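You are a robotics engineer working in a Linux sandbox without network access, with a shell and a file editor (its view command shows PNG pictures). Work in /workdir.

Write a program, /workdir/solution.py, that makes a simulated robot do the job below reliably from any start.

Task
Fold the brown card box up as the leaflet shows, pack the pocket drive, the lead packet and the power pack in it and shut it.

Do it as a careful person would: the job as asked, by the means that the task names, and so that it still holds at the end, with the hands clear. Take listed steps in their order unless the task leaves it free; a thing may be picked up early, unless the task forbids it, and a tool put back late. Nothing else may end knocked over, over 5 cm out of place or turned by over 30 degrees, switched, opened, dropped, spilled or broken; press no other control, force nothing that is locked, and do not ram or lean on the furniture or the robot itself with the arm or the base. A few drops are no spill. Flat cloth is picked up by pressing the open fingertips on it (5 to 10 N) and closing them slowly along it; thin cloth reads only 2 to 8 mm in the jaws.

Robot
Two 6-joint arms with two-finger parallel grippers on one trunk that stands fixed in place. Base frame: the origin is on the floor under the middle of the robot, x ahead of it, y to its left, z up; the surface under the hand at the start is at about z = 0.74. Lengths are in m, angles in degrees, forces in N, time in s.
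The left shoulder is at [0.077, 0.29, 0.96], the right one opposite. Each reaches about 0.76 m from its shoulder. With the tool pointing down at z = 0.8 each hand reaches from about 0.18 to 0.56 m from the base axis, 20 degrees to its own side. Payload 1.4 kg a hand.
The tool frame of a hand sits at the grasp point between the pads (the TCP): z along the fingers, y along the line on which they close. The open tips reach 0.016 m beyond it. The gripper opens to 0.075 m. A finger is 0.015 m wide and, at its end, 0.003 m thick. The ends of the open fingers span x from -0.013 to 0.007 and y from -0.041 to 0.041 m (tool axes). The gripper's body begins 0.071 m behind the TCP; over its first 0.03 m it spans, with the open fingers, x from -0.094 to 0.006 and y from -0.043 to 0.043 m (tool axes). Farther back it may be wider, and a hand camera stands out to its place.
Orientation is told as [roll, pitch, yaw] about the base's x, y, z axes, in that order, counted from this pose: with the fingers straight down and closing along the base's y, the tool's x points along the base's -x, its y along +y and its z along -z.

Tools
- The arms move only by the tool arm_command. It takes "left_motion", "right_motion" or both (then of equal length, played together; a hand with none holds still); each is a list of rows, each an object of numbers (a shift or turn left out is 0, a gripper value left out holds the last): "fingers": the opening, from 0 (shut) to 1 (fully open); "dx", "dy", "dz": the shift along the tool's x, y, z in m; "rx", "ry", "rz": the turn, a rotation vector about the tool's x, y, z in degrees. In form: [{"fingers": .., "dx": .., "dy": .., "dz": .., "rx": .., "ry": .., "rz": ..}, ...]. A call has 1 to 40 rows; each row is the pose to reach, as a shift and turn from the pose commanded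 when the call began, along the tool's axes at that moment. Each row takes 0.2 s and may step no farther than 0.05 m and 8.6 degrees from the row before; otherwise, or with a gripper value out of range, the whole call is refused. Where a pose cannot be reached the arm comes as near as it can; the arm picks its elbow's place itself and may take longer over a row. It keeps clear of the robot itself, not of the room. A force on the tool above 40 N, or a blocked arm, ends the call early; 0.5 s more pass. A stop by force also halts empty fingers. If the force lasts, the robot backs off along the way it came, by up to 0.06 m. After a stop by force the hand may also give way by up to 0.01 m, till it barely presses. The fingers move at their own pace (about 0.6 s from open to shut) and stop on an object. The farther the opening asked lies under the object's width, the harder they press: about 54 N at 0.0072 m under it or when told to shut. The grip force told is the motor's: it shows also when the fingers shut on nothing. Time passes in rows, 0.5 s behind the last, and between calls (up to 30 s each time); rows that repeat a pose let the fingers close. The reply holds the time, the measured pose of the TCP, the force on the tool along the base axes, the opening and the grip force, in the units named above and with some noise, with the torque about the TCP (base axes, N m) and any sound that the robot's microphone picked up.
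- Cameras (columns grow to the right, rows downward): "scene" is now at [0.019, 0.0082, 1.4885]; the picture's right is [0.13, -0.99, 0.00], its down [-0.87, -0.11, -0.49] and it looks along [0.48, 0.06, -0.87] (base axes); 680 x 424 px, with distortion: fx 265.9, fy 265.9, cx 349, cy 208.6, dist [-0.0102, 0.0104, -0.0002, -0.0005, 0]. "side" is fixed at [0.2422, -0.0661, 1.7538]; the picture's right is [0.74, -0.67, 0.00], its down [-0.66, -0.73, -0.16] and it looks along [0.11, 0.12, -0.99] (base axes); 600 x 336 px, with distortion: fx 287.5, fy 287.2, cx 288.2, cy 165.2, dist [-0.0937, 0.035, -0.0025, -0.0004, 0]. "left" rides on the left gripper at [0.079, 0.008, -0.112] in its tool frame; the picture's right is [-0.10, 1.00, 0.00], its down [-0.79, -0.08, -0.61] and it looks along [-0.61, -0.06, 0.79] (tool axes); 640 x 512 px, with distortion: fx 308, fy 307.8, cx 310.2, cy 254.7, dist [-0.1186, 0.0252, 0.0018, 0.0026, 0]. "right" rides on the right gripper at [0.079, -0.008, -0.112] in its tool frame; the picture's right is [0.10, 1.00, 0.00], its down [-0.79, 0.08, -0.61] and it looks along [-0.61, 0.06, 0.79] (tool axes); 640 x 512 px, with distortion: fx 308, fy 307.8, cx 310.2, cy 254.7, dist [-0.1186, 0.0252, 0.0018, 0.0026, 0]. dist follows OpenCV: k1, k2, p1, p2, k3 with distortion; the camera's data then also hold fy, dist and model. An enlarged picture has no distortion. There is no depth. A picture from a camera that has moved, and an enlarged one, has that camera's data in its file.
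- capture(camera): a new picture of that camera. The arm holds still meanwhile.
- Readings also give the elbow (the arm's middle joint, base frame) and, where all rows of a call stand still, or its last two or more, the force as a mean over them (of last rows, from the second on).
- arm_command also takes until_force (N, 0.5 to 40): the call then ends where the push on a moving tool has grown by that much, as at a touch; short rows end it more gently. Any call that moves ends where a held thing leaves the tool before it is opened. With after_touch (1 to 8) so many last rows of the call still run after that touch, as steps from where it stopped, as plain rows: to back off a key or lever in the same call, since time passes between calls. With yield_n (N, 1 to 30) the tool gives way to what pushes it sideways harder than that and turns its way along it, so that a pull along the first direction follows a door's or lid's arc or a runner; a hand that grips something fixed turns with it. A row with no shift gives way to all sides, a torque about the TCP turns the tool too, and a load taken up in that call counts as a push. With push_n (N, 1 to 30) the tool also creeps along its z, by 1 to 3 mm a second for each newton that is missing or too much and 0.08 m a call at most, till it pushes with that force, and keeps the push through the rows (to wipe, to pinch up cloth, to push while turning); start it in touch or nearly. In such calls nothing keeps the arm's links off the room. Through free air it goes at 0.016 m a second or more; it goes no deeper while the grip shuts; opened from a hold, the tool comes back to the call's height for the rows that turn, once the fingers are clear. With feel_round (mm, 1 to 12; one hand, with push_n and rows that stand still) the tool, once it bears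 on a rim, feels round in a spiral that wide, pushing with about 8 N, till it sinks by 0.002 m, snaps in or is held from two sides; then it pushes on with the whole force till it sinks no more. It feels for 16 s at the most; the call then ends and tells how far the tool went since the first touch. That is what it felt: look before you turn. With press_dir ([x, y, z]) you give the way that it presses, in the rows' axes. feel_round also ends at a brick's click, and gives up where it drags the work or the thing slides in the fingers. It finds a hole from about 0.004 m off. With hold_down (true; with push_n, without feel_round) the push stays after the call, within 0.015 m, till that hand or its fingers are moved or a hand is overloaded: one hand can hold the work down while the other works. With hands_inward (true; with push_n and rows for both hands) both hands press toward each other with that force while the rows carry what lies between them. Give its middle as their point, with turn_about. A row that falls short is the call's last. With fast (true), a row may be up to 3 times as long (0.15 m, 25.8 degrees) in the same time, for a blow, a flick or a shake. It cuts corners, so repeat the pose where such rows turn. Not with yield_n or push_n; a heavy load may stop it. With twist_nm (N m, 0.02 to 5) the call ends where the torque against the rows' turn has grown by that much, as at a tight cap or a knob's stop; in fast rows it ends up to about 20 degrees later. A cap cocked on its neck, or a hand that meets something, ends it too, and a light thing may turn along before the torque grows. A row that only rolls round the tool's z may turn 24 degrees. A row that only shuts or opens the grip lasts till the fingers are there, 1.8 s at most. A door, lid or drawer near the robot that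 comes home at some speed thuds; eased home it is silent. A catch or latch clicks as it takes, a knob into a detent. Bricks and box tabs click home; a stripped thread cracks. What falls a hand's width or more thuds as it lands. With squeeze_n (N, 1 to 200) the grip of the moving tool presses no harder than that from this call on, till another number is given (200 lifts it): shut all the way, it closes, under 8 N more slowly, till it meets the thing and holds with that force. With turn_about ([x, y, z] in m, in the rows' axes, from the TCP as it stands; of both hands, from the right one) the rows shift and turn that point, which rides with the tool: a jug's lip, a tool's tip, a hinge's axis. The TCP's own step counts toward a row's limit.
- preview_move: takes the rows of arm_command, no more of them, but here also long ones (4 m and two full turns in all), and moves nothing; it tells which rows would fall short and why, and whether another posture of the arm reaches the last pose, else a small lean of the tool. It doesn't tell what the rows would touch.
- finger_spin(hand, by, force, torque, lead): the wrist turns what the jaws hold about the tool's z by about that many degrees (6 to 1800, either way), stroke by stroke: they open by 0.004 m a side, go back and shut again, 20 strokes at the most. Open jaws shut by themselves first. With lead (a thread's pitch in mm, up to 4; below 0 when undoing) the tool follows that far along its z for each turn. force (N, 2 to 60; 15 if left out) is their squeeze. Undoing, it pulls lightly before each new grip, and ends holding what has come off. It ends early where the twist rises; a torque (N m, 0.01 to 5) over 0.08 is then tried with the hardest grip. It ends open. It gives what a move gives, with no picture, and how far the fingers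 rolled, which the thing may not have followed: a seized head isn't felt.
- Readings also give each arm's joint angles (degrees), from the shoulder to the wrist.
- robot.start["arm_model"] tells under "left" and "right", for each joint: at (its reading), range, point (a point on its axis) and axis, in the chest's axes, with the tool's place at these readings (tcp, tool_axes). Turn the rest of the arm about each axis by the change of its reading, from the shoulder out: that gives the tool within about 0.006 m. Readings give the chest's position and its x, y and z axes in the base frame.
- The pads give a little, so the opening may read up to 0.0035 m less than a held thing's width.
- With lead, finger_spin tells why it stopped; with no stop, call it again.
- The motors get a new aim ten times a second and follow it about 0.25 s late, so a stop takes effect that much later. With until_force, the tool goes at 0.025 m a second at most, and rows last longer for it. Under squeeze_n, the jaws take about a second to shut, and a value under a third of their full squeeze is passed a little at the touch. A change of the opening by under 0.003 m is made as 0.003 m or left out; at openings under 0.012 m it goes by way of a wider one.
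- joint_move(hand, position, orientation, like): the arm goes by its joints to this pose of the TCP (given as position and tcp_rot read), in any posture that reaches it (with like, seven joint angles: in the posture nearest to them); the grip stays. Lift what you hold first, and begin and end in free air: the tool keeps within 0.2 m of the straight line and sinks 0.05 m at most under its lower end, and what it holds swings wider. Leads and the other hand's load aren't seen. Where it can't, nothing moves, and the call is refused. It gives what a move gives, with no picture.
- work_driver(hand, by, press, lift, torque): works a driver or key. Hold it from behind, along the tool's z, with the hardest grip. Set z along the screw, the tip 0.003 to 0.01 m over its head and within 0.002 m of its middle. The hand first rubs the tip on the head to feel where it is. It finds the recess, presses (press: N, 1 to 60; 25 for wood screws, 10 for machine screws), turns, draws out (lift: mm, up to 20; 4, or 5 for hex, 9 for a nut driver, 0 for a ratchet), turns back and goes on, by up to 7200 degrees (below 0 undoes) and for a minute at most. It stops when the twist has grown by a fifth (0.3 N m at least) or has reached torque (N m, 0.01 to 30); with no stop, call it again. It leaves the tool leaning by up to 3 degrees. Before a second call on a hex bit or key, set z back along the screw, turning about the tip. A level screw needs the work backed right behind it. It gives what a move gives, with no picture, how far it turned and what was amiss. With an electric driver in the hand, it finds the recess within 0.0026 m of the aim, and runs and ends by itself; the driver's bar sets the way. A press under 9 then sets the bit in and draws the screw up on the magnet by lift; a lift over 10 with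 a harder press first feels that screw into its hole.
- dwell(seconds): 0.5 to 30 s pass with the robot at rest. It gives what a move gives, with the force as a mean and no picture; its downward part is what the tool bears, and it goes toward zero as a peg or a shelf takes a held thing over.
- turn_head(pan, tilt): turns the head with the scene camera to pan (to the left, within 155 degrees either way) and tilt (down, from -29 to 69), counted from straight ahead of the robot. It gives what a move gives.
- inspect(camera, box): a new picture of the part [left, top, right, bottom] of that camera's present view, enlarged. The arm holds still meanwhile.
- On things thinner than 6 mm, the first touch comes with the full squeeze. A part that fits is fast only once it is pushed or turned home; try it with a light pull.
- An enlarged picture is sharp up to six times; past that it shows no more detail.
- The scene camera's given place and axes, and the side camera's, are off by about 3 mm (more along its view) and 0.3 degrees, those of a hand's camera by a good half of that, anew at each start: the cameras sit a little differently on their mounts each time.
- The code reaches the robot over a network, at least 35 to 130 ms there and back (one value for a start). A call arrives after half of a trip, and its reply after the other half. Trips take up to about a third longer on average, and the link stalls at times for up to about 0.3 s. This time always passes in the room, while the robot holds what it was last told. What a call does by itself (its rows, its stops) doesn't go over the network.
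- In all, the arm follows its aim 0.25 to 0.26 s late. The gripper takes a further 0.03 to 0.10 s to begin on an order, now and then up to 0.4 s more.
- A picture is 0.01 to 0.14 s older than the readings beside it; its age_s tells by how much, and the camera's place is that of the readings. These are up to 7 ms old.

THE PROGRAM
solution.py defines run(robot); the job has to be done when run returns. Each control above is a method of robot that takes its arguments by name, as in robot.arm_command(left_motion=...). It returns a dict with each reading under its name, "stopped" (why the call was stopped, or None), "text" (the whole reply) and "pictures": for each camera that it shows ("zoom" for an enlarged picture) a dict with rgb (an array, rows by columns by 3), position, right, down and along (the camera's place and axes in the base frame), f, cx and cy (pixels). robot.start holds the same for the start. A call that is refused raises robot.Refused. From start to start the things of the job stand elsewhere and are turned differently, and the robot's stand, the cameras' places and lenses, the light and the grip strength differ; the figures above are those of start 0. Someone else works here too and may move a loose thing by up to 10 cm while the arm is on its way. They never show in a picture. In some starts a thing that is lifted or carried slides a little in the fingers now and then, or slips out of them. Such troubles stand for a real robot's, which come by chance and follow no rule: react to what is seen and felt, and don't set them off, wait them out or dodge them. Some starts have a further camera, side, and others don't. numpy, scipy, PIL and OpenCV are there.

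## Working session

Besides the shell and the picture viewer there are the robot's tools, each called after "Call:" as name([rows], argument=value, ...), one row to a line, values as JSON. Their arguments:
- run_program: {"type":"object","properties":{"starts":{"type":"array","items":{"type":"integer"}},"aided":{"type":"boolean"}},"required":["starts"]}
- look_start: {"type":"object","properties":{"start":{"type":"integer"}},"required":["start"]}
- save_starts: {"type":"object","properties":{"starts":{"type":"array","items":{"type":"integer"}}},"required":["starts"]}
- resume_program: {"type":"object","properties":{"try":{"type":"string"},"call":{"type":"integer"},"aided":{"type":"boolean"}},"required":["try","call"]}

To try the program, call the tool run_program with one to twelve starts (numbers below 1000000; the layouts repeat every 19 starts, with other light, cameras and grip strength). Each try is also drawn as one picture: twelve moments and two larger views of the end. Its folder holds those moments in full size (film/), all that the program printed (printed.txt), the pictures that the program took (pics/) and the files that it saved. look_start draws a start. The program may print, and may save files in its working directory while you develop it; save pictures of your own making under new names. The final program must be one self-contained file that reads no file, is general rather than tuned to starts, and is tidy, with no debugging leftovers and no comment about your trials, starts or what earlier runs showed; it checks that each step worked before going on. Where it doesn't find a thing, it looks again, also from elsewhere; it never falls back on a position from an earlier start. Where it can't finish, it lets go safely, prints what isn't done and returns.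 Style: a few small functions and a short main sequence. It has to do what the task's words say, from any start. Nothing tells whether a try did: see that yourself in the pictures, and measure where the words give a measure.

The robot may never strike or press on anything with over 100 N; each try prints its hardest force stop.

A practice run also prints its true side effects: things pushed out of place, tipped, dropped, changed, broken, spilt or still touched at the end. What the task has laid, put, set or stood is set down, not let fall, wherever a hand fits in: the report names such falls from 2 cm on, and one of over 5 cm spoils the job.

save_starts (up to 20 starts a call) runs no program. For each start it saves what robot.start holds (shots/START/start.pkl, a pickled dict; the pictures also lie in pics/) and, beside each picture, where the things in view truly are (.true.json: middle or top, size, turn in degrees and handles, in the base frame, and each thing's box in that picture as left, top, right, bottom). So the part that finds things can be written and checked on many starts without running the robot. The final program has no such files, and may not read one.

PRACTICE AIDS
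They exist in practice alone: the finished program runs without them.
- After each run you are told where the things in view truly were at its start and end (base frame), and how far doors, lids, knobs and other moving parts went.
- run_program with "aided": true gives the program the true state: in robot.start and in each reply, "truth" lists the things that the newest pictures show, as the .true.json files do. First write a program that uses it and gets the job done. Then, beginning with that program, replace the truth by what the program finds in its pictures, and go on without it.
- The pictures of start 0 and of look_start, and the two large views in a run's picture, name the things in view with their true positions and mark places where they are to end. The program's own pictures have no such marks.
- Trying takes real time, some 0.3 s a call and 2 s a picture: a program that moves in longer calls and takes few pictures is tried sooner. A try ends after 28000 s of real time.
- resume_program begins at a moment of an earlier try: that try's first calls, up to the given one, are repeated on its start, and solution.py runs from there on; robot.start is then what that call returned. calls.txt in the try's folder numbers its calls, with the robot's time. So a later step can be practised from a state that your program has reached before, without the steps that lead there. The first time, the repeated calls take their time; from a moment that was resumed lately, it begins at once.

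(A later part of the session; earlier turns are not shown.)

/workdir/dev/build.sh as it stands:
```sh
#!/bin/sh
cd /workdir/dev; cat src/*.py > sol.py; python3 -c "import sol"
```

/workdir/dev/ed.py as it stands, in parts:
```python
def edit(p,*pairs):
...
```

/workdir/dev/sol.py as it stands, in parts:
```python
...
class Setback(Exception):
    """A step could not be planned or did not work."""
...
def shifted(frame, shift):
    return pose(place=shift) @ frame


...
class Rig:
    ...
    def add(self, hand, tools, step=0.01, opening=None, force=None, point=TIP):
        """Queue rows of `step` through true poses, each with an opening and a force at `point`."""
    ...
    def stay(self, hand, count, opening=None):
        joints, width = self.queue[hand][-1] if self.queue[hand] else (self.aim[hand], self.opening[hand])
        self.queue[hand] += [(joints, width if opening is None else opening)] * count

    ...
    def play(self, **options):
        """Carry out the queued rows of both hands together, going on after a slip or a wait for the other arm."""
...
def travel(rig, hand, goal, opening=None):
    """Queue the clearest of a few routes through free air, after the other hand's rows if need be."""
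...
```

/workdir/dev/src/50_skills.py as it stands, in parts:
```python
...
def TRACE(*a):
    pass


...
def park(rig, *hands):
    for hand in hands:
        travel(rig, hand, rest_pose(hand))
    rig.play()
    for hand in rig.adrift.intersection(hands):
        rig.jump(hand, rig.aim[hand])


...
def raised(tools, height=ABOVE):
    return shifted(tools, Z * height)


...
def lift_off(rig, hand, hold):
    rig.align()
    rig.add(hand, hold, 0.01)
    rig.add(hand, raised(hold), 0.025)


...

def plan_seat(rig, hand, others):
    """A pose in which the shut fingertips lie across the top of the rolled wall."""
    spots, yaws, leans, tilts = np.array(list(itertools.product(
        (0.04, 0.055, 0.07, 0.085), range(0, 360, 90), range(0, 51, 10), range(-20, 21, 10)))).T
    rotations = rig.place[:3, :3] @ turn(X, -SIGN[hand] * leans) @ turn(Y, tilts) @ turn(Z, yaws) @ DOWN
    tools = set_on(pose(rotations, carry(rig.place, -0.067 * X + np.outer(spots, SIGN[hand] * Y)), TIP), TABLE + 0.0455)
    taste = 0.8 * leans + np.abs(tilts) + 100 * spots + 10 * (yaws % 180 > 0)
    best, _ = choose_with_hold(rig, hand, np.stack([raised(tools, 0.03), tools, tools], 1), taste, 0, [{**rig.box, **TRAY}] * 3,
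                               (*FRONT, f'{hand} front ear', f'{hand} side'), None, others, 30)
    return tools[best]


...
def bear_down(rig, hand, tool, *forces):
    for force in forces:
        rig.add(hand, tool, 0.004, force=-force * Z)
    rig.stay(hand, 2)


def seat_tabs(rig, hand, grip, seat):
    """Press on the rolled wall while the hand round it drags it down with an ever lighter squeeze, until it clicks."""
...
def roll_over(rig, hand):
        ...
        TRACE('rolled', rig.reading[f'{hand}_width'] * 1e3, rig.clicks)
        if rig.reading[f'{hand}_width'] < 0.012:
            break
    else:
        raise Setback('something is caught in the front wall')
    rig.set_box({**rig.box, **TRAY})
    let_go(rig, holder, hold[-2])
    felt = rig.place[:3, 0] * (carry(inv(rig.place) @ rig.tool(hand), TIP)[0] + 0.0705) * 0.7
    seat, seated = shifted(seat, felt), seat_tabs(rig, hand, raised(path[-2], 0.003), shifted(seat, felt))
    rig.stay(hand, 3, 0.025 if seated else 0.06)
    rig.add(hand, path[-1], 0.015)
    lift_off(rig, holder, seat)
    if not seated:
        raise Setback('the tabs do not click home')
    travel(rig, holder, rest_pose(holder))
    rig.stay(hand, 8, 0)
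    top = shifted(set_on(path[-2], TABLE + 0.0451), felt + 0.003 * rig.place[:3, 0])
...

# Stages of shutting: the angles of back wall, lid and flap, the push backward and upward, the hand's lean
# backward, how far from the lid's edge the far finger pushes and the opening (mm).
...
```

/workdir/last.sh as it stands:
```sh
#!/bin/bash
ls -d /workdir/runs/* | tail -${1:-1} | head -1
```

```bash
cd /workdir; cat $(./last.sh)/log.txt | cut -c1-220; cat dev/src/60_main.py
```

```text
  plan r fw 12 up -22,-9 cam 0,100 tip -144,-28,44 | False
  plan l lbe 16 up 0,34 cam 0,94 tip 71,83,31 | False
  plan l fw 57 up 34,32 cam -94,12 tip -67,85,47 | False
192 pushheld fw=15.8 wt=31.3 iw=nan w=0.0 g=0.2 tip [-266.9 -107.   278.5] up [-31.1  -2.6] box [-3.5  0.8] 0 clicks 0
      presser [71.4 64.5 11.3] [-3.0, 2.0, 15.1] [1.2, -0.1, -1.2]
rolled 8.5 0
204 rolled fw=90.0 wt=69.3 iw=110.8 w=8.5 g=51.0 tip [-68.4 -27.6  13.1] up [-0.7 -5.2] box [-1.5 -0.3] 0 clicks 0
      presser [71.1 64.7 11.5] [-0.7, 1.0, 14.5] [3.5, 0.1, 9.4]
208 push25 fw=89.8 wt=73.9 iw=106.4 w=8.8 g=27.1 tip [-69.2 -28.3  11.7] up [-0.5 -4.6] box [-1.5 -0.3] 0 clicks 0
      presser [-59.2  94.6  37.8] [0.7, -1.4, 18.1] [1.2, 1.2, 13.7]
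    209 heard: click, click
210 push15 fw=89.9 wt=79.9 iw=100.6 w=9.1 g=16.5 tip [-69.2 -28.9  11. ] up [-0.4 -4.6] box [-1.5 -0.3] 0 clicks 1
      presser [-58.6  94.5  36.9] [1.3, -2.8, 16.2] [1.0, 1.9, 12.6]
212 push10 fw=90.0 wt=80.1 iw=100.4 w=9.2 g=10.8 tip [-69.1 -29.2  11. ] up [-0.4 -4.5] box [-1.5 -0.3] 0 clicks 1
      presser [-58.6  94.5  36.9] [0.8, -2.6, 16.7] [-1.5, 0.8, 12.3]
214 push6 fw=90.0 wt=80.3 iw=100.2 w=9.4 g=5.6 tip [-69.3 -30.    9.6] up [-0.1 -3.9] box [-1.5 -0.3] 0 clicks 1
      presser [-58.6  94.5  36.9] [1.5, -1.7, 16.1] [-1.6, 1.0, 9.0]
rolled 16.4 1
216 rolled fw=90.4 wt=80.7 iw=98.2 w=16.4 g=0.0 tip [-69.1 -30.   12.1] up [-0.4 -4.2] box [-1.5 -0.3] 0 clicks 1
      presser [-58.5  94.6  36.8] [1.0, -2.1, 17.8] [-3.3, -2.0, 0.7]
221 SEEN 0.82 fw=90 iw=92 lbe=88 lfe=90 ls=90 rbe=85 rfe=90 rs=90 wt=87 at [364.9   7.7] 56.2 TRUE wt=81
222 end fw=89.4 wt=80.7 iw=nan w=0.0 g=35.5 tip [-268.3 -105.5  278.7] up [-31.2  -2.3] box [-3.3  0. ] 0 clicks 1


# ---------------------------------------------------------------- the single folds

HANDLE = 'left back ear'


def ear_edges(ear):
    x, s = np.sign(PANELS[ear][3][0])
    tip = np.abs(PANELS[ear][3][:, 0]).max()
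    return [((x * tip, s * 0.111), (x, 0)), ((x * tip, s * 0.117), (x, 0)), ((x * (tip - 0.008), s * 0.132), (x * 0.46, s * 0.89))]


def pry_ear(rig, ear, angle):
    pry(rig, 'left', ear, (0.111, 0.1328), (0.46, 0.89), angle)


def fold_ear(rig, ear, angle):
    hand = ear.split()[0]
    side = f'{hand} side'
    states = bending(rig.box, ear, angle, 20)
    states[2:] = [{**state, side: min(state[side], 80)} for state in states[2:]]
    fold(rig, hand, ear, ear_edges(ear), states, 2 if rig.box[side] < 15 else 1.5)


def crease_side(rig, side, angle):
    tip_floor(rig, 'left', HANDLE, [ear_spot(HANDLE)], (side, [(x, -0.113) for x in (0, -0.025, 0.025)]), angle, 1.8)


def fold_side(rig, side, angle):
    edges = [((x, -0.1394), (0, -1)) for x in (0, -0.03, 0.03)]
    fold(rig, 'right', side, edges, bending(rig.box, side, angle, 20), 5.5)


def crease_front(rig, wall, angle):
    tip_floor(rig, 'left', HANDLE, [ear_spot(HANDLE)], (wall, [(-0.087, -y) for y in (0, 0.025, 0.05)]), angle, 2.5)


def crease_top(rig, _, angle):
    states = [rig.box] + [{**rig.box, **dict(zip(FRONT, (0, top, 12)))} for top in np.linspace(25, angle, 4)]
    fold(rig, 'right', 'inner wall', [((-0.1675, -y), (-1, 0)) for y in (0.06, 0.045)], states, 5,
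         held=('front wall', [(-0.087, y) for y in (0, 0.025, 0.04)]), touch=FRONT, sprung=True)


def roll_front(rig, *_):
    roll_over(rig, 'right')


def crease_back(rig, wall, angle):
    tip_floor(rig, 'right', 'right side', [(x, -0.127) for x in (-0.035, -0.015)],
              (wall, [(0.093, y) for y in (0, 0.02, -0.02, 0.04)]), angle, 4, ('right front ear',))


def fold_on_lid(rig, panel, angle):
    s = np.sign(PANELS[panel][1][1])
    edges = ([((0.2894, y), (1, 0)) for y in (0, 0.05, -0.05)] if panel == 'flap'
             else [((x, 0.1266 * s), (0, s)) for x in (0.19, 0.22)])
    states = [rig.box] + bending({**rig.box, 'back wall': 0, 'lid': 0, panel: max(rig.box[panel], 55)}, panel, angle, 20)
    spots = [(0.17, 0), (0.15, 0.04), (0.15, -0.04)] if panel == 'flap' else [(0.185, 0), (0.185, -0.04 * s), (0.15, 0), (0.22, 0)]
    fold(rig, 'right' if s < 0 else 'left', panel, edges, states, 9, held=('lid', spots), sprung=True)


def raise_back(rig, wall, angle):
    states = through(rig.box, (wall, 'lid'), *[(a, a / 9) for a in np.linspace(30, angle, 5)])
    fold(rig, 'left', 'lid', [((0.2537, y), (1, 0)) for y in (0, 0.04, -0.04)], states, 2, 2, touch=('flap',))


def shut_lid(rig, *_):
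    shut(rig, 'left')


# ---------------------------------------------------------------- room on the mat

def work_place(rig, wish):
    """The pose for the box nearest to a wish (x, y, yaw) that keeps it on the mat and off the leaflet."""
    near, far, right, left = rig.mat
    x, y, yaw = wish
    corners = card_corners({**rig.box, 'floor': flat_pose(0, 0, yaw)})
    x = min(max(x, near + (0.06 if latched(rig.box) else 0.12)), far - corners[..., 0].max() - 0.013)
    return flat_pose(x, y + (0.4 if latched(rig.box) else 0.9) * (right + left) / 2, yaw)


def gap(block, blocks):
    """The least distance on the table between a thing's outline and some blocks."""
    frame, half = block
    points = carry(frame, list(itertools.product(*(np.linspace(-h, h, 5) for h in half[:2]), [0])))
    return min(block_distance(points, other).min() for other in blocks)


def spots_aside(rig, name):
    """Free spots at the mat's edge for a thing that is in the way: near on the left, far on the right."""
    near, far, right, left = rig.mat
    (frame, half), work = rig.things[name], work_place(rig, FOR_FRONT)[0, 3]
    others = [block for other, block in rig.things.items() if other != name]
    on_left = frame[1, 3] > (right + left) / 2
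    behind = any((other[1, 3] > (right + left) / 2) == on_left and other[0, 3] < frame[0, 3] for other, _ in others)
    x = (max(work - 0.09, near + 0.04, 0.28) if on_left else min(work + 0.065, far - 0.195)) + 0.12 * behind
    shifts = 0, 0.01, -0.01, 0.02, -0.02, -0.04, (frame[0, 3] - x) / 2
    spots = [flat_pose(x + shift, left - 0.003 if on_left else right + 0.003, 0) for shift in shifts]
    corners = carry(inv(spots[0]), block_corners([(frame, half)])[0])
    if (np.abs(corners[:, :2]) < half[:2] + (0.043, 0.02)).all() and not any(gap((frame, half), [other]) < 0.012 for other in others):
        return []
    return [spot for spot in spots if gap((spot, half), others + list(panel_blocks(rig.box).values())) > 0.012]


def make_room(rig):
    """Set the things at the mat's edges, out of the card's way."""
    for name in sorted(THINGS, key=lambda name: -rig.things[name][0][0, 3]) * 5:
        spots = spots_aside(rig, name)
        if spots and not attempt(rig, move_thing, name, spots):
            find_things(rig, *THINGS)


def fits(rig, place):
    """Whether the box can slide to this place and stay on the mat, clear of the things and the leaflet."""
    near, far, right, left = rig.mat
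    loose = [block for name, block in rig.things.items() if name not in rig.packed]
    for way, margin in [(place, 0.025)] + [(way, 0.005) for way in way_to(rig.place, place)[1:-1]]:
        blocks = panel_blocks({**rig.box, 'floor': way}).values()
        corners = block_corners(blocks).reshape(-1, 3)
        if (corners[:, 0].max() > far - margin / 3 or corners[:, 1].min() < right - 0.02 or corners[:, 1].max() > left + 0.02
                or any(gap((shifted(frame, -Z * half[2]), half), blocks) < margin for frame, half in loose)):
            return False
    return place[0, 3] > near + (0.055 if latched(rig.box) else 0.1)


def places_near(rig, wish):
    """Yield free places for the box and their distance from the wish in strides: its own if near, then the nearest."""
    stride, ideal = np.array([0.025, 0.03, 13]), work_place(rig, wish)
    ideal, now = (np.r_[place[:2, 3], yaw_of(place)] for place in (ideal, rig.place))
    if np.linalg.norm((now - ideal) / stride) < 2.1 and card_corners(rig.box)[..., 0].max() < rig.mat[1] + 0.002:
        yield rig.place, np.linalg.norm((now - ideal) / stride)
    for steps in sorted(itertools.product(range(-3, 4), range(-4, 5), range(-4, 5)), key=np.linalg.norm):
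        place = flat_pose(*(ideal + stride * steps))
        if fits(rig, place):
            yield place, np.linalg.norm(steps)


def handles(box):
    """The hands, panels and spots by which the box can be slid."""
    if latched(box):
        return [(hand, f'{side} side', [(x, 0.127 * SIGN[side]) for x in (0.03, 0, -0.03)]) for hand in HANDS for side in HANDS]
    return [(hand, HANDLE, [ear_spot(HANDLE)]) for hand in HANDS]


def bring_box(rig, wish, action, *arguments):
    """Slide the box to a place near the wish at which the hands can do an action."""
    least, slide = np.inf, None
    for rank, (place, distance) in enumerate(itertools.islice(places_near(rig, wish), 70)):
        if least < 50 + 4 * rank:
            break
        effort = Rehearsal(rig, place).effort_of(action, *arguments) + 4 * distance
        if place is rig.place:
            least = effort - 15
        elif effort < least:
            drag, handle = min((Rehearsal(rig, rig.place).effort_of(slide_box, *handle, place), handle) for handle in handles(rig.box))
            if effort + 0.2 * drag < least:
                least, slide = effort + 0.2 * drag, (*handle, place)
    if slide:
        TRACE('bring', rank, slide[3][:2, 3] * 1e3, yaw_of(slide[3]))
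        slide_box(rig, *slide)
        observe(rig)


# ---------------------------------------------------------------- the job

# Where the box's floor best lies for each part of the job: x, y and yaw.
FOR_SIDES, FOR_FRONT = (0.385, 0, 4), (0.385, -0.02, 53)
FOR_WINGS, FOR_FLAP, FOR_LID = (0.28, -0.06, 20), (0.3, -0.09, 53), (0.385, -0.03, 48)

# Each step's crease, the angle that it has to keep, the box's place, the action and how far that bends it.
TRAY_STEPS = [(HANDLE, 9, None, pry_ear, 65), (HANDLE, 75, None, fold_ear, 160),
              ('right side', 12, FOR_SIDES, crease_side, 52), ('right side', 75, FOR_SIDES, fold_side, 148),
              ('right back ear', 72, FOR_SIDES, fold_ear, 145), ('right front ear', 66, FOR_SIDES, fold_ear, 128),
              ('left side', 40, FOR_SIDES, raise_side, 92), ('left front ear', 84, FOR_SIDES, fold_ear, 155),
              ('front wall', 10, FOR_FRONT, crease_front, 48), ('wall top', 20, FOR_FRONT, crease_top, 70),
              ('inner wall', 85, FOR_FRONT, roll_front, 90)]
LID_STEPS = [('back wall', 10, FOR_WINGS, crease_back, 52),
             ('left wing', 83, FOR_WINGS, fold_on_lid, 152), ('right wing', 83, FOR_WINGS, fold_on_lid, 152),
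             ('flap', 55, FOR_FLAP, fold_on_lid, 124), ('back wall', 28, FOR_LID, raise_back, 90)]
SHUT_STEPS = [('lid', 85, FOR_LID, shut_lid, 90)]

# Where each thing lies in the box.
SLOTS = {'lead packet': (0.008, 0.056), 'pocket drive': (0.008, -0.05), 'power pack': (0.005, 0.006)}


def attempt(rig, action, *arguments):
    """Do an action; if it goes wrong, take the hands clear and say so."""
    try:
        action(rig, *arguments)
        return True
    except (Setback, rig.robot.Refused) as trouble:
        print('Setback:', trouble)
        back_off(rig)
        return False


def outcomes_of(crease):
    """The ways in which the box may have changed after a step at this crease."""
    if crease == 'inner wall':
        return [{}, TRAY, *({'left side': 52, 'right side': 83, 'right front ear': 77, **dict(zip(FRONT, angles))}
                            for angles in itertools.product((25, 37, 49), (36, 48), (10, 25, 40, 55)))]
    if crease == 'lid':
        return [{}, {'back wall': 89, 'lid': 91, 'flap': 88},
                *({'back wall': wall, 'lid': lid} for wall in (40, 50, 60, 88) for lid in range(0, 81, 8))]
    return [{crease: angle} for angle in range(0, 103, 3)]


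def take_step(rig, wish, action, *arguments):
    if wish:
        bring_box(rig, wish, action, *arguments)
    action(rig, *arguments)


def work_through(rig, steps):
    """Take each step until its crease keeps its angle, and go back to any that comes undone."""
    tries, passed = [0] * len(steps), 0
    while True:
        open_steps = [k for k, (crease, least, *_) in enumerate(steps) if rig.box[crease] < least * (0.6 if k < passed else 1)]
        if not open_steps:
            return
        k = open_steps[0]
        crease, _, wish, action, angle = steps[k]
        if tries[k] == 4:
            raise Setback(f'the {crease} does not stay folded')
        TRACE('step', rig, crease, action.__name__, tries[k])
        attempt(rig, take_step, wish, action, crease, angle + 5 * tries[k])
        observe(rig, outcomes_of(crease))
        tries[k], passed = tries[k] + 1, max(passed, k)


def lay_in(rig, name):
    move_thing(rig, name, [rig.place @ flat_pose(*SLOTS[name], 0, CARD)], into_box=True)


def inside(rig, name):
    corners = carry(inv(rig.place), block_corners([rig.things[name]])[0])
    return corners[:, 0].min() > -0.054 and (np.abs(corners[:, :2]) < (0.072, 0.089)).all()


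def pack(rig, name):
    """Lay a thing in the box and see that it is there."""
    for _ in range(5):
        find_things(rig, name)
        if inside(rig, name):
            return rig.packed.add(name)
        TRACE('step', rig, name, 'pack', _)
        attempt(rig, take_step, FOR_LID, lay_in, name)
        observe(rig)
    raise Setback(f'the {name} is not in the box')


def learn_hands(rig):
    """Calibrate both hands on the blank, which has to stay where it is meanwhile."""
    place = rig.place
    for hand in HANDS:
        calibrate(rig, hand)
    observe(rig)
    if np.linalg.norm(mismatch(rig.place, place) * (1, 1, 1, 0, 0, 0.2)) > 0.004:
        raise Setback('the box has moved')


def prepare(rig):
    for hand in HANDS:
        rig.jump(hand, rig.arms[hand].joints_for(rest_pose(hand)))
    for _ in range(3):
        find_table(rig)
        find_things(rig, *THINGS)
        if attempt(rig, learn_hands):
            return
    raise Setback('the hands cannot be calibrated')


def do_job(rig):
    prepare(rig)
    make_room(rig)
    work_through(rig, TRAY_STEPS)
    work_through(rig, LID_STEPS)
    for name in SLOTS:
        pack(rig, name)
    work_through(rig, SHUT_STEPS)


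def not_done(rig):
    """What is left of the job, in words."""
    box = rig.box or flat_box(np.eye(4))
    unfolded = dict.fromkeys(crease for crease, least, *_ in TRAY_STEPS + LID_STEPS if box[crease] < least)
    return ([f'fold the {crease}' for crease in unfolded] + [f'pack the {name}' for name in SLOTS if name not in rig.packed]
            + ['shut the lid'])


def run(robot):
    rig = Rig(robot)
    if attempt(rig, do_job):
        print('The box is folded, packed and shut.')
    else:
        print('Not done:', ', '.join(not_done(rig)))
```

```bash
cd /workdir; cat > /tmp/e1.py <<'EOF'
import sys
sys.path.insert(0,'dev'); from ed import edit
edit('50_skills.py',
(("    seat, seated = shifted(seat, felt), seat_tabs(","# Stages of shutting"),
'''    seat = shifted(seat, felt)
    seated = seat_tabs(rig, hand, raised(path[-2], 0.003), seat)
    rig.stay(hand, 3, 0.025 if seated else 0.06)
    rig.add(hand, path[-1], 0.015)
    lift_off(rig, holder, seat)
    if not seated:
        raise Setback('the tabs do not click home')
    park(rig, holder)
    top = shifted(plan_seat(rig, hand), felt)
    travel(rig, hand, raised(top, 0.03), 0)
    rig.add(hand, raised(top, 0.005), 0.012)
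    bear_down(rig, hand, top, 0, 10, 20, 30, 38, 38)
    rig.play()
    TRACE('push', 'top')
    bear_down(rig, hand, top, 20, 0)
    rig.add(hand, raised(top), 0.02)
    park(rig, hand)


'''),
("def plan_seat(rig, hand, others):","def plan_seat(rig, hand, others=None):"))
EOF
cat dev/ed.py; python /tmp/e1.py; sh dev/build.sh; grep -n "Stages of shutting" -B22 dev/src/50_skills.py | head -40; grep -n "power\|Setback\|thing" runs/068_start46/log.txt | cut -c1-200 | head -60
```

```text
def edit(p,*pairs):
    p='/workdir/dev/src/'+p; s=open(p).read()
    for old,new in pairs:
        if isinstance(old,tuple):
            a=s.index(old[0]); b=s.index(old[1],a) if old[1] else len(s); s=s[:a]+new+s[b:]
        else:
            assert s.count(old)==1,(p,old,s.count(old)); s=s.replace(old,new)
    open(p,'w').write(s)
516-    rig.set_box({**rig.box, **TRAY})
517-    let_go(rig, holder, hold[-2])
518-    felt = rig.place[:3, 0] * (carry(inv(rig.place) @ rig.tool(hand), TIP)[0] + 0.0705) * 0.7
519-    seat = shifted(seat, felt)
520-    seated = seat_tabs(rig, hand, raised(path[-2], 0.003), seat)
521-    rig.stay(hand, 3, 0.025 if seated else 0.06)
522-    rig.add(hand, path[-1], 0.015)
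523-    lift_off(rig, holder, seat)
524-    if not seated:
525-        raise Setback('the tabs do not click home')
526-    park(rig, holder)
527-    top = shifted(plan_seat(rig, hand), felt)
528-    travel(rig, hand, raised(top, 0.03), 0)
529-    rig.add(hand, raised(top, 0.005), 0.012)
530-    bear_down(rig, hand, top, 0, 10, 20, 30, 38, 38)
531-    rig.play()
532-    TRACE('push', 'top')
533-    bear_down(rig, hand, top, 20, 0)
534-    rig.add(hand, raised(top), 0.02)
535-    park(rig, hand)
536-
537-
538:# Stages of shutting: the angles of back wall, lid and flap, the push backward and upward, the hand's lean
2:  thing pocket drive scene 0.20 [ 261.2 -151.9] -106
3:  thing lead packet scene 0.55 [ 395.2 -140.9] 44
4:  thing power pack scene 0.24 [383.2 282.1] -28
15:grip power pack 42.0 41.8
95:  thing lead packet scene 0.31 [ 569.7 -188.9] -0
104:  thing lead packet scene 0.55 [349.3  35.6] 44
105:  thing pocket drive scene 0.23 [ 445.7 -187.9] 178
114:  thing pocket drive scene 0.14 [432.4 -33.2] -136
115:  thing power pack scene 0.15 [294.7 297.1] -178
116:326 STEP power pack pack 0 t=788
120:Setback: the power pack has moved
122:  thing power pack scene 0.06 [238.7 308.1] -4
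123:  thing power pack scene 0.05 [424.2 -32.9] 46
124:  thing power pack left 0.00 [241.7 194.1] -148
125:  thing power pack left 0.06 [374.2  74.1] -28
126:  thing power pack right 0.15 [237.7 304.1] 174
127:339 STEP power pack pack 1 t=798
130:Setback: the power pack has moved
132:  thing power pack scene 0.06 [238.7 308.1] -4
133:  thing power pack scene 0.05 [371.2  71.1] -52
134:  thing power pack left 0.00 [240.7 193.1] -150
135:  thing power pack left 0.06 [373.2  72.1] -28
136:  thing power pack right 0.15 [238.7 303.1] 174
137:350 STEP power pack pack 2 t=813
140:Setback: the power pack has moved
142:  thing power pack scene 0.06 [238.7 308.1] -4
143:  thing power pack scene 0.05 [371.2  71.1] -52
144:  thing power pack left 0.00 [162.7 171.1] -126
145:  thing power pack left 0.06 [374.2  74.1] -28
146:  thing power pack right 0.15 [238.7 303.1] 174
147:361 STEP power pack pack 3 t=828
150:Setback: the power pack has moved
152:  thing power pack scene 0.06 [238.7 308.1] -4
153:  thing power pack scene 0.05 [424.2 -32.9] 46
154:  thing power pack left 0.00 [162.7 171.1] -118
155:  thing power pack left 0.06 [374.2  73.1] -28
156:  thing power pack right 0.15 [238.7 304.1] 174
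157:372 STEP power pack pack 4 t=843
160:Setback: the power pack has moved
162:Setback: the power pack is not in the box
```

```bash
cd /workdir; cat dev/src/40_vision.py
```

```text
# ---------------------------------------------------------------- seeing

def project(lens, camera, points):
    local = (points - camera[:3, 3]) @ camera[:3, :3]
    return local[..., :2] / np.maximum(local[..., 2:], 0.01) * lens['f'] + (lens['cx'], lens['cy'])


class View:
    """A picture as brightness, redness and yellowness beyond the mat's; blank behind the arms."""

    def __init__(self, picture, camera, balls):
        self.lens, self.camera = picture, camera
        logs = np.log(cv2.GaussianBlur(picture['rgb'].astype(np.float32), (0, 0), 0.9) + 6)
        self.colour = logs @ np.float32([[1 / 3, 1, 0], [1 / 3, -1, 1], [1 / 3, 0, -1]])
        green = (self.colour[..., 2] - self.colour[..., 1] > 0.17) & (self.colour[..., 1] < 0) & (self.colour[..., 0] > 4)
        self.colour -= np.median(self.colour[green], 0) if green.mean() > 0.02 else np.float32((4.8, -0.18, 0.06))
        depths = (balls[:, :3] - camera[:3, 3]) @ camera[:3, 2]
        for ball, depth in zip(balls, depths):
            if depth > 2.5 * ball[3] + 0.02:
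                centre = self.pixels(ball[:3]).astype(int).tolist()
                cv2.circle(self.colour, centre, int((ball[3] + 0.003) / depth * picture['f']), [np.nan] * 3, -1)

    def pixels(self, points):
        return project(self.lens, self.camera, points)

    def sample(self, pixels):
        return cv2.remap(self.colour, pixels.astype(np.float32), None, cv2.INTER_LINEAR, borderValue=[np.nan] * 3)


def take_view(rig, camera, points):
    """A picture of the part of a camera's field that holds these points."""
    frame = rig.head if camera == 'scene' else rig.arms[camera].camera(rig.joints(camera))
    lens = rig.lenses[camera]
    pixels, size = project(lens, frame, points), np.array(lens['rgb'].shape[1::-1])
    half = size * min((np.ptp(pixels, axis=0) / size).max() * 0.55, 0.5)
    middle = np.clip((pixels.min(0) + pixels.max(0)) / 2, half, size - half)
    reply = rig.robot.inspect(camera=camera, box=np.r_[middle - half, middle + half].astype(int).tolist())
    balls = np.concatenate([rig.arms[hand].balls(rig.tool(hand), rig.reading[f'{hand}_width'])[1] for hand in HANDS])
    return View(reply['pictures']['zoom'], frame, balls)


def outline_samples(step=0.005):
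    """Points along each panel's outline, with the panel's number and the outward direction."""
    samples = []
    for number, (*_, outline) in enumerate(PANELS.values()):
        sense = np.sign(cv2.contourArea(outline.astype(np.float32), True))
        for a, b in zip(outline, np.roll(outline, -1, 0)):
            count = int(np.linalg.norm(b - a) / step)
            outward = unit(((b - a)[1], (a - b)[0], 0)) * sense
            samples += [(number, (*(a + (b - a) * (k + 0.5) / count), CARD / 2), outward) for k in range(count)]
    return [np.array(column) for column in zip(*samples)]


OWNER, OUTLINE, OUTWARD = outline_samples()


def outline_points(frames, local=OUTLINE):
    frames = np.array(list(frames.values()))[OWNER]
    return np.einsum('nij,nj->ni', frames[:, :3, :3], local) + frames[:, :3, 3]


def visible_edges(view, frames, blockers):
    """Which outline samples show as edges, where on the card they lie, their pixels and normals."""
    axes = np.array(list(frames.values()))[OWNER, :3, :3]
    points, outward = outline_points(frames), np.einsum('nij,nj->ni', axes, OUTWARD)
    sight = view.camera[:3, 3] - points
    face = np.sign((sight * axes[:, :, 2]).sum(1)) * ((sight * outward).sum(1) < 0)
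    local = OUTLINE + np.outer(face, Z * CARD / 2)
    blocks = [panel_block(name, frame) for name, frame in frames.items()] + list(blockers)
    into, halves = inv(np.array([block[0] for block in blocks])), np.array([block[1] for block in blocks])[:, None]
    covered = (np.abs(carry(into, points + outward * 0.0035)) < halves).all(-1)
    start = carry(into, points + unit(sight) * 0.005)
    ray = carry(into, view.camera[:3, 3])[:, None] - start + 1e-12
    a, b = (halves - start) / ray, (-halves - start) / ray
    covered |= np.maximum(np.minimum(a, b).max(-1), 0) < np.minimum(np.maximum(a, b).min(-1), 1)
    covered[OWNER, np.arange(len(OWNER))] = False
    points = outline_points(frames, local)
    pixels = view.pixels(points)
    along = view.pixels(points + np.cross(axes[:, :, 2], outward) * 0.001) - pixels
    normals = unit(along[:, ::-1] * (1, -1) + 1e-9)
    normals *= np.sign((normals * (view.pixels(points + outward * 0.001) - pixels)).sum(1))[:, None]
    return ~covered.any(0), local, pixels, normals


def like_card(colour):
    return ramp(np.abs(colour[..., 1] - 0.38), 0.17, 0.11) * ramp(colour[..., 2], 0.04, 0.12)


def edge_strength(view, pixels, normals, reach):
    """For each whole offset along the normals, how much the picture looks like an edge of card."""
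    offsets = np.arange(-reach - 3, reach + 4)
    colours = view.sample(pixels[:, None] + normals[:, None] * offsets[:, None])
    step = np.linalg.norm((colours[:, 2:-4] - colours[:, 4:-2]) * (0.6, 2, 1), axis=-1)
    return like_card(colours[:, :-6]) * step / (step + 0.12)


def fit_edges(views, scene, spread, reaches, blockers=()):
    """Fit the values that `scene` turns into panel frames; also give the share of edges found."""
    values = np.zeros(len(spread))
    for reach in reaches:
        frames, matches, expected = scene(values), [], 0
        for view in views:
            shown, local, pixels, normals = visible_edges(view, frames, blockers)
            strength = edge_strength(view, pixels, normals, reach)
            shown &= np.isfinite(strength[:, reach])
            strength = np.nan_to_num(strength)
            best = (strength * (1 - 0.3 * np.linspace(-1, 1, 2 * reach + 1) ** 2))[:, 1:-1].argmax(1) + 1
            before, peak, after = np.take_along_axis(strength, best[:, None] + [-1, 0, 1], 1).T
            offset = best - reach + np.clip((before - after) / (2 * (before + after - 2 * peak) - 1e-6), -1, 1)
            found = shown & (peak > 0.35)
            matches.append((view, found, local, (pixels + normals * offset[:, None])[found], normals[found]))
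            expected += shown.sum()

        def residual(values):
            frames = scene(values)
            return np.concatenate([((view.pixels(outline_points(frames, local)[found]) - goal) * normals).sum(1)
                                   for view, found, local, goal, normals in matches])

        misfit, scale = residual(values), reach / 3
        slope = np.array([residual(values + step) - misfit for step in np.diag(spread) * 1e-3]).T * 1e3
        change = np.zeros(len(spread))
        for _ in range(5):
            weight = 0.1 / (scale ** 2 + (misfit + slope @ change) ** 2)
            change = -np.linalg.solve(slope.T @ (slope * weight[:, None]) + np.eye(len(spread)),
                                      slope.T @ (weight * misfit) + values / spread)
        values = values + change * spread
    return values, (np.abs(misfit + slope @ change) < 2).sum() / max(expected, 1)


def edge_score(views, frames, blockers, reach=2):
    """How well the pictures bear out the edges of these panel frames."""
    score = 0
    for view in views:
        shown, _, pixels, normals = visible_edges(view, frames, blockers)
        score += np.nansum(edge_strength(view, pixels, normals, reach).max(1)[shown] - 0.4)
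    return score


def locate(view, parts, near, reach, turns, step):
    """The level pose around `near` at which each part's silhouette stands out most in its likeness."""
    size = int((max(np.linalg.norm(corners, axis=-1).max() for _, corners in parts) * 1.2 + 0.03) / step)
    count, eye, results = int(reach / step), view.camera[:3, 3], []
    axis = np.arange(-size - count, size + count + 1) * step
    ground = np.stack(np.meshgrid(axis + near[0, 3], axis + near[1, 3], near[2, 3]), -1)[:, :, 0]
    colours = view.sample(view.pixels(ground))
    pictures = [np.nan_to_num(likeness(colours)).astype(np.float32) for likeness, _ in parts]
    for angle in turns:
        fit = 1
        for picture, (_, corners) in zip(pictures, parts):
            points = carry(near @ pose(turn(Z, angle)), corners)
            shadows = eye + (points - eye) * (near[2, 3] - eye[2]) / (points[..., 2:] - eye[2])
            mask = np.zeros((2 * size + 1,) * 2, np.float32)
            for shadow in np.round(((shadows - near[:3, 3])[..., :2] / step + size) * 8).astype(np.int32):
                cv2.fillConvexPoly(mask, cv2.convexHull(shadow), 1.0, shift=3)
            ring = cv2.dilate(mask, np.ones((2 * round(0.006 / step) + 1,) * 2)) - mask
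            fit = fit * np.maximum(cv2.matchTemplate(picture, mask / mask.sum() - ring / ring.sum(), cv2.TM_CCORR), 0)
        _, score, _, (column, row) = cv2.minMaxLoc(fit)
        results.append((score, (column - count) * step, (row - count) * step, angle))
    score, x, y, angle = max(results)
    return shifted(near @ pose(turn(Z, angle)), (x, y, 0)), score


def ramp(value, none, full):
    return np.clip((value - none) / (full - none), 0, 1)


def like_mat(colour):
    return ramp(np.hypot(colour[..., 1], colour[..., 2]), 0.14, 0.08)


def like_orange(colour):
    return ramp(colour[..., 1], 0.45, 0.6) * ramp(colour[..., 2], 0.2, 0.35)


def like_blue(colour):
    return ramp(colour[..., 1], -0.15, -0.4) * ramp(colour[..., 2], -0.2, -0.45)


def like_plain(colour):
    return ramp(np.hypot(colour[..., 1] - 0.15, colour[..., 2] + 0.08), 0.2, 0.1)


def like_white(colour):
    return like_plain(colour) * ramp(colour[..., 0], -0.7, 0.4)


def like_black(colour):
    return ramp(colour[..., 0], -0.2, -1) * (1 - like_orange(colour))


def slab(low, high, width, bottom, top):
    return np.array([list(itertools.product((low, high), (-width / 2, width / 2), (bottom, top)))]) / 1000


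# Each thing's size, the score from which it counts as seen, and the parts that it is known by.
THINGS = {
    'pocket drive': ((0.098, 0.054, 0.017), 0.05, [(like_orange, slab(-48, 48, 53, 2, 16)),
                                                   (like_plain, slab(-40, 40, 42, 17, 17))]),
    'lead packet': ((0.1, 0.042, 0.022), 0.05, [(like_white, slab(-28, 50, 42, 0, 22)),
                                                (like_blue, slab(-50, -28, 42, 22, 22))]),
    'power pack': ((0.06, 0.042, 0.026), 0.12, [(like_black, slab(-30, 30, 42, 0, 26)),
                                                (like_white, slab(-21, 21, 24, 26, 26))])}


def square(frame, half, height=0.0):
    return frame[:3, 3] + np.array(list(itertools.product((-half, half), (-half, half), (0, height))))


def spot_thing(view, name, near, reach, swing):
    """A thing's pose on its base and its score, searched around a pose."""
    for reach, turns, step in ((reach, range(-swing, swing + 1, 8), 0.003), (0.012, range(-8, 9, 2), 0.001)):
        near, score = locate(view, THINGS[name][2], near, reach, turns, step)
    return near, score


def find_blank(rig):
    """Find the flat blank and, by it, how the head's camera truly sits."""
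    ahead = flat_pose(0.42, 0, 0)
    view = take_view(rig, 'scene', square(ahead, 0.33))
    rough = locate(view, [(like_card, card_corners(flat_box(np.eye(4))))], ahead, 0.2, range(-42, 43, 3), 0.003)[0]
    view = take_view(rig, 'scene', card_corners(flat_box(rough)).reshape(-1, 3))
    values, share = fit_edges([view], lambda values: panel_frames(flat_box(rough @ twist(values))),
                              [0.02, 0.02, 0.006, 0.006, 0.006, 0.1], (16, 10, 6, 4, 3), [rig.fixtures['plate']])
    if share < 0.6:
        raise Setback('the flat box is not in view')
    seen = rough @ twist(values)
    rig.box = flat_box(flat_pose(seen[0, 3], seen[1, 3], yaw_of(seen)))
    rig.head = rig.place @ inv(seen) @ rig.head
    return share


def fence_mat(rig, near, far, right, left):
    """Note the free part of the mat, and keep the hands off what stands round it."""
    rig.mat = near, far, right, left

    def board(x, y):
        frame, half = between((0, y, -0.1), (0.4, 1, 0.5))
        return pose(turn(Y, 20), (x, 0, TABLE)) @ frame, half

    rig.fixtures.update(leaflet=board(far, right + 0.01), poster=board(far - 0.05, left + 0.02),
                        leads=between((0, left + 0.04, 0), (2, 1, TABLE + 0.01)),
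                        hub=between((0, left + 0.14, 0), (2, 1, TABLE + 0.1)))


def find_mat(rig):
    """Measure the mat between its side edges and up to the leaflet behind the blank."""
    corners = card_corners(rig.box).reshape(-1, 3)
    xs, ys = (rig.place[i, 3] + np.arange(low, 0.42, 0.002) for i, low in enumerate((-0.1, -0.42)))
    ground = np.stack(np.meshgrid(xs, ys, [TABLE], indexing='ij'), -1)[:, :, 0]
    view = take_view(rig, 'scene', ground[::20, ::20].reshape(-1, 3))
    green = like_mat(view.sample(view.pixels(ground))) > 0.5
    across = ys[green[xs < corners[:, 0].max()].mean(0) > 0.15]
    middle = np.median(across[[0, -1]]) if len(across) else np.nan
    if not 0.45 < np.ptp(across if len(across) else 0) < 0.57:
        raise Setback('the mat is not in view')
    bare = green[:, np.abs(ys - middle) < 0.18].mean(1) < 0.15
    far = xs[(bare & (xs > corners[:, 0].max() - 0.01)).argmax()]
    fence_mat(rig, corners[:, 0].min(), max(far, corners[:, 0].max()), across[0], across[-1])
    TRACE('mat', np.array(rig.mat) * 1e3)


def find_table(rig):
    """Find the blank and the mat; where they don't show, turn the head and look again."""
    for glance in (0, 58), (15, 50), (-15, 66), None:
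        try:
            find_blank(rig)
            return find_mat(rig)
        except Setback:
            if not glance:
                raise
            rig.turn_head(*glance)


def sighting(rig, hand, search):
    """The joints and the true pose of a hand's camera, measured on the flat blank."""
    view = take_view(rig, hand, card_corners(rig.box).reshape(-1, 3))

    def scene(values):
        return panel_frames(flat_box(view.camera @ twist(values) @ inv(view.camera) @ rig.place))

    starts = [np.radians((0, 0, 0, a, b, 0)) for a, b in itertools.product(np.arange(-search, search + 1), repeat=2)]
    first = max(starts, key=lambda values: edge_score([view], scene(values), (), 5))
    values, share = fit_edges([view], lambda values: scene(values + first), [0.012] * 3 + [0.05] * 3,
                              (24, 16, 12, 8, 6, 4, 3, 3), [rig.fixtures['plate']])
    return (rig.joints(hand), view.camera @ inv(twist(values + first))), share


def survey_poses(rig, hand, count=7):
    """Widely different tool poses from which a hand's camera sees the blank."""
    arm = rig.arms[hand]
    tools = pose(orientations(45)[0], carry(rig.place, (0.03, 0.03 * SIGN[hand], 0)), carry(arm.mount, (0, -0.09, 0.3)))
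    slack, balls = arm.balls(tools, MAX_OPENING)
    tools = tools[(slack > 10) & ((tools @ arm.mount)[:, 2, 2] < -0.4)
                  & (crowding(balls, obstacles(rig, rig.box), others=standing(rig, OTHER[hand])) <= 0)]
    joints = arm.inverse(tools)[0] * (2, 2, 2, 1, 1, 0.6)
    picks = [np.linalg.norm(joints - joints.mean(0), axis=1).argmin()]
    while len(picks) < count:
        picks.append(np.linalg.norm(joints[:, None] - joints[picks], axis=-1).min(1).argmax())
    return tools[picks[:1] + sorted(picks[1:], key=lambda k: SIGN[hand] * joints[k, 5])]


def calibrate(rig, hand):
    """Learn where a hand truly is for its readings, by looking at the blank from several poses."""
    arm, samples = rig.arms[hand], []
    arm.errors = 0 * arm.errors
    for tool in [*survey_poses(rig, hand), rest_pose(hand)]:
        travel(rig, hand, tool)
        rig.play()
        sample, share = sighting(rig, hand, 3 if samples else 8)
        if share > 0.6:
            samples.append(sample)
            misfits = arm.calibrate(samples)
    while len(samples) >= 4 and misfits.max() > 0.002:
        TRACE('misfits', misfits * 1e3)
        del samples[misfits.argmax()]
        misfits = arm.calibrate(samples)
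    if len(samples) < 4:
        raise Setback(f'the {hand} hand does not see the box')
    TRACE('misfits', misfits * 1e3)


def look_at_box(rig, box):
    corners = card_corners(box).reshape(-1, 3)
    points = np.concatenate([corners + 0.03 * sense for sense in (1, -1)] + [square(box['floor'], 0.1, 0.07)])
    return [take_view(rig, camera, points) for camera in ('scene',) + HANDS]


def match_box(rig, box, outcomes):
    """The state near this one, with one of the outcomes, that fits new pictures best, and the share of edges found."""
    views, blockers = look_at_box(rig, box), [rig.fixtures['plate'], *rig.things.values()]

    def changed(values):
        return {**box, 'floor': box['floor'] @ flat_pose(*values[:3], 0),
                **{name: box[name] + change for name, change in zip(loose, values[3:])}}

    for bend, slack, reaches in ((0.5, 5, (16, 10, 6)), (6, 2, (8, 5, 4)), (6, 2, (5, 4, 3))):
        box = max(({**box, **outcome} for outcome in outcomes),
                  key=lambda guess: edge_score(views, panel_frames(guess), blockers, slack))
        loose = loose_creases(box)
        values, share = fit_edges(views, lambda values: panel_frames(changed(values)),
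                                  [0.01, 0.01, 3] + [bend] * len(loose), reaches, blockers)
        box = changed(values)
    return share, box


def observe(rig, outcomes=({},)):
    """Measure where the box is and how far its creases are bent, given what may have changed."""
    share, box = match_box(rig, rig.box, outcomes)
    if share < 0.6:
        TRACE('poor', share)
        wide = take_view(rig, 'scene', square(rig.place @ pose(place=0.07 * X), 0.3))
        shapes = [card_corners({**state, 'floor': np.eye(4)}) for state in (box, rig.box)]
        place, _ = max((locate(wide, [(like_card, shape)], rig.place, 0.14, range(-45, 46, 3), 0.003) for shape in shapes),
                       key=lambda found: found[1])
        share, box = max((share, box), match_box(rig, {**rig.box, 'floor': place}, outcomes), key=lambda found: found[0])
    if share < 0.4:
        raise Setback('the box is not in view')
    rig.set_box(box)
    TRACE('observe', rig, share)


def note_thing(rig, name, frame):
    half = np.array(THINGS[name][0]) / 2
    rig.things[name] = flat_pose(*frame[:2, 3], yaw_of(frame), TABLE + half[2]), half


def footing(rig, name):
    frame, half = rig.things[name]
    return shifted(frame, -Z * half[2])


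def find_things(rig, *names):
    """Search for things near their last places, then all over the mat, then with the hands' cameras."""
    middle, names = flat_pose(np.mean(rig.mat[:2]), np.mean(rig.mat[2:]), 0), list(names)
    for camera in ('scene',) + HANDS:
        view = take_view(rig, camera, square(middle, 0.34))
        for name in names[:]:
            last = [(footing(rig, name), 0.12)] if name in rig.things else []
            for near, reach in last + [(middle, 0.36)]:
                frame, score = spot_thing(view, name, near, reach, 180)
                TRACE('thing', rig, name, camera, score, frame)
                if score > THINGS[name][1]:
                    note_thing(rig, name, frame)
                    names.remove(name)
                    break
        if not names:
            return
    raise Setback(f'the {names[0]} is not in view')
```

Call:
resume_program(try="068_start44", call=189, aided=true)

```text
start 44: the program ran to its end; ended at 558 s after 59 calls; force stops 0; side effects: none; picture: runs/071_start44/film.png
truly, at the start (base frame, m): brown card box middle [0.307, 0.045, 0.741], turned -101.0 degrees; pocket drive middle [0.267, -0.172, 0.748], turned -70.0 degrees; brown card box inside top [0.308, 0.045, 0.743], turned -101.0 degrees; lead packet middle [0.569, -0.171, 0.751], turned 143.0 degrees; power pack middle [0.44, 0.293, 0.753], turned -90.0 degrees; brown card box left side middle [0.33, 0.161, 0.741], turned to 0.0 degrees (shut 90.0, open 0.0); brown card box left front ear middle [0.234, 0.18, 0.741], turned to -0.0 degrees (shut 90.0, open 0.0); brown card box left back ear middle [0.423, 0.142, 0.741], turned to 0.0 degrees (shut 90.0, open 0.0); brown card box front wall middle [0.213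, 0.064, 0.741], turned to -0.0 degrees (shut 90.0, open 0.0); brown card box back wall middle [0.401, 0.027, 0.741], turned to -0.0 degrees (shut 90.0, open 0.0); brown card box wall top middle [0.188, 0.069, 0.741], turned to -0.0 degrees (shut 90.0, open 0.0); brown card box inner wall middle [0.164, 0.074, 0.741], turned to 0.0 degrees (shut 90.0, open 0.0); brown card box right side middle [0.284, -0.071, 0.741], turned to 0.0 degrees (shut 90.0, open 0.0); brown card box right back ear middle [0.377, -0.089, 0.741], turned to 0.0 degrees (shut 90.0, open 0.0); brown card box left lid wing middle [0.513, 0.115, 0.741], turned to 0.0 degrees (shut 90.0, open 0.0); brown card box lid middle [0.489, 0.009, 0.741], turned to 0.0 degrees (shut 90.0, open 0.0)
truly, at the end (base frame, m): brown card box middle [0.355, 0.01, 0.742], turned -36.0 degrees; pocket drive middle [0.444, -0.195, 0.748], turned 0.0 degrees; brown card box inside top [0.356, 0.011, 0.743], turned -36.0 degrees; lead packet middle [0.565, -0.196, 0.751], turned 180.0 degrees; power pack middle [0.292, 0.296, 0.753], turned -179.0 degrees; brown card box left lid wing middle [0.378, 0.226, 0.742], turned to 0.1 degrees (shut 90.0, open 0.0); blue usb lead middle [0.355, 0.365, 0.743]; brown card box left back ear middle [0.338, 0.11, 0.763], turned to 90.2 degrees (shut 90.0, open 0.0); blue usb plug middle [0.2, 0.378, 0.744], turned -90.0 degrees; red usb lead middle [0.355, 0.407, 0.743]; red usb plug middle [0.2, 0.42, 0.744], turned -90.0 degrees; brown card box right front ear middle [0.369, -0.088, 0.763], turned to 89.5 degrees (shut 90.0, open 0.0); brown card box left side middle [0.276, 0.067, 0.763], turned to 89.1 degrees (shut 90.0, open 0.0); brown card box wall top middle [0.313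, -0.048, 0.785], turned to 90.6 degrees (shut 90.0, open 0.0); brown card box lid middle [0.464, 0.161, 0.741], turned to 0.1 degrees (shut 90.0, open 0.0); brown card box front wall middle [0.311, -0.05, 0.763], turned to 89.3 degrees (shut 90.0, open 0.0)
truly, parts that move: brown card box left side turns from 90 (shut) to 0 (open) degrees: 0 at the start, 0 to 92.2 on the way, 89.1 at the end; brown card box left front ear turns from 90 (shut) to 0 (open) degrees: -0 at the start, -0 to 90.5 on the way, 90.5 at the end; brown card box left back ear turns from 90 (shut) to 0 (open) degrees: 0 at the start, 0 to 90.3 on the way, 90.2 at the end; brown card box front wall turns from 90 (shut) to 0 (open) degrees: -0 at the start, -0 to 90.6 on the way, 89.3 at the end; brown card box back wall turns from 90 (shut) to 0 (open) degrees: -0 at the start, -0.6 to 0.2 on the way, -0.1 at the end; brown card box wall top turns from 90 (shut) to 0 (open) degrees: -0 at the start, -0 to 90.6 on the way, 90.6 at the end; brown card box inner wall turns from 90 (shut) to 0 (open) degrees: 0 at the start, 0 to 110.8 on the way, 88.6 at the end; brown card box right side turns from 90 (shut) to 0 (open) degrees: 0 at the start, 0 to 89.3 on the way, 89.3 at the end
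```

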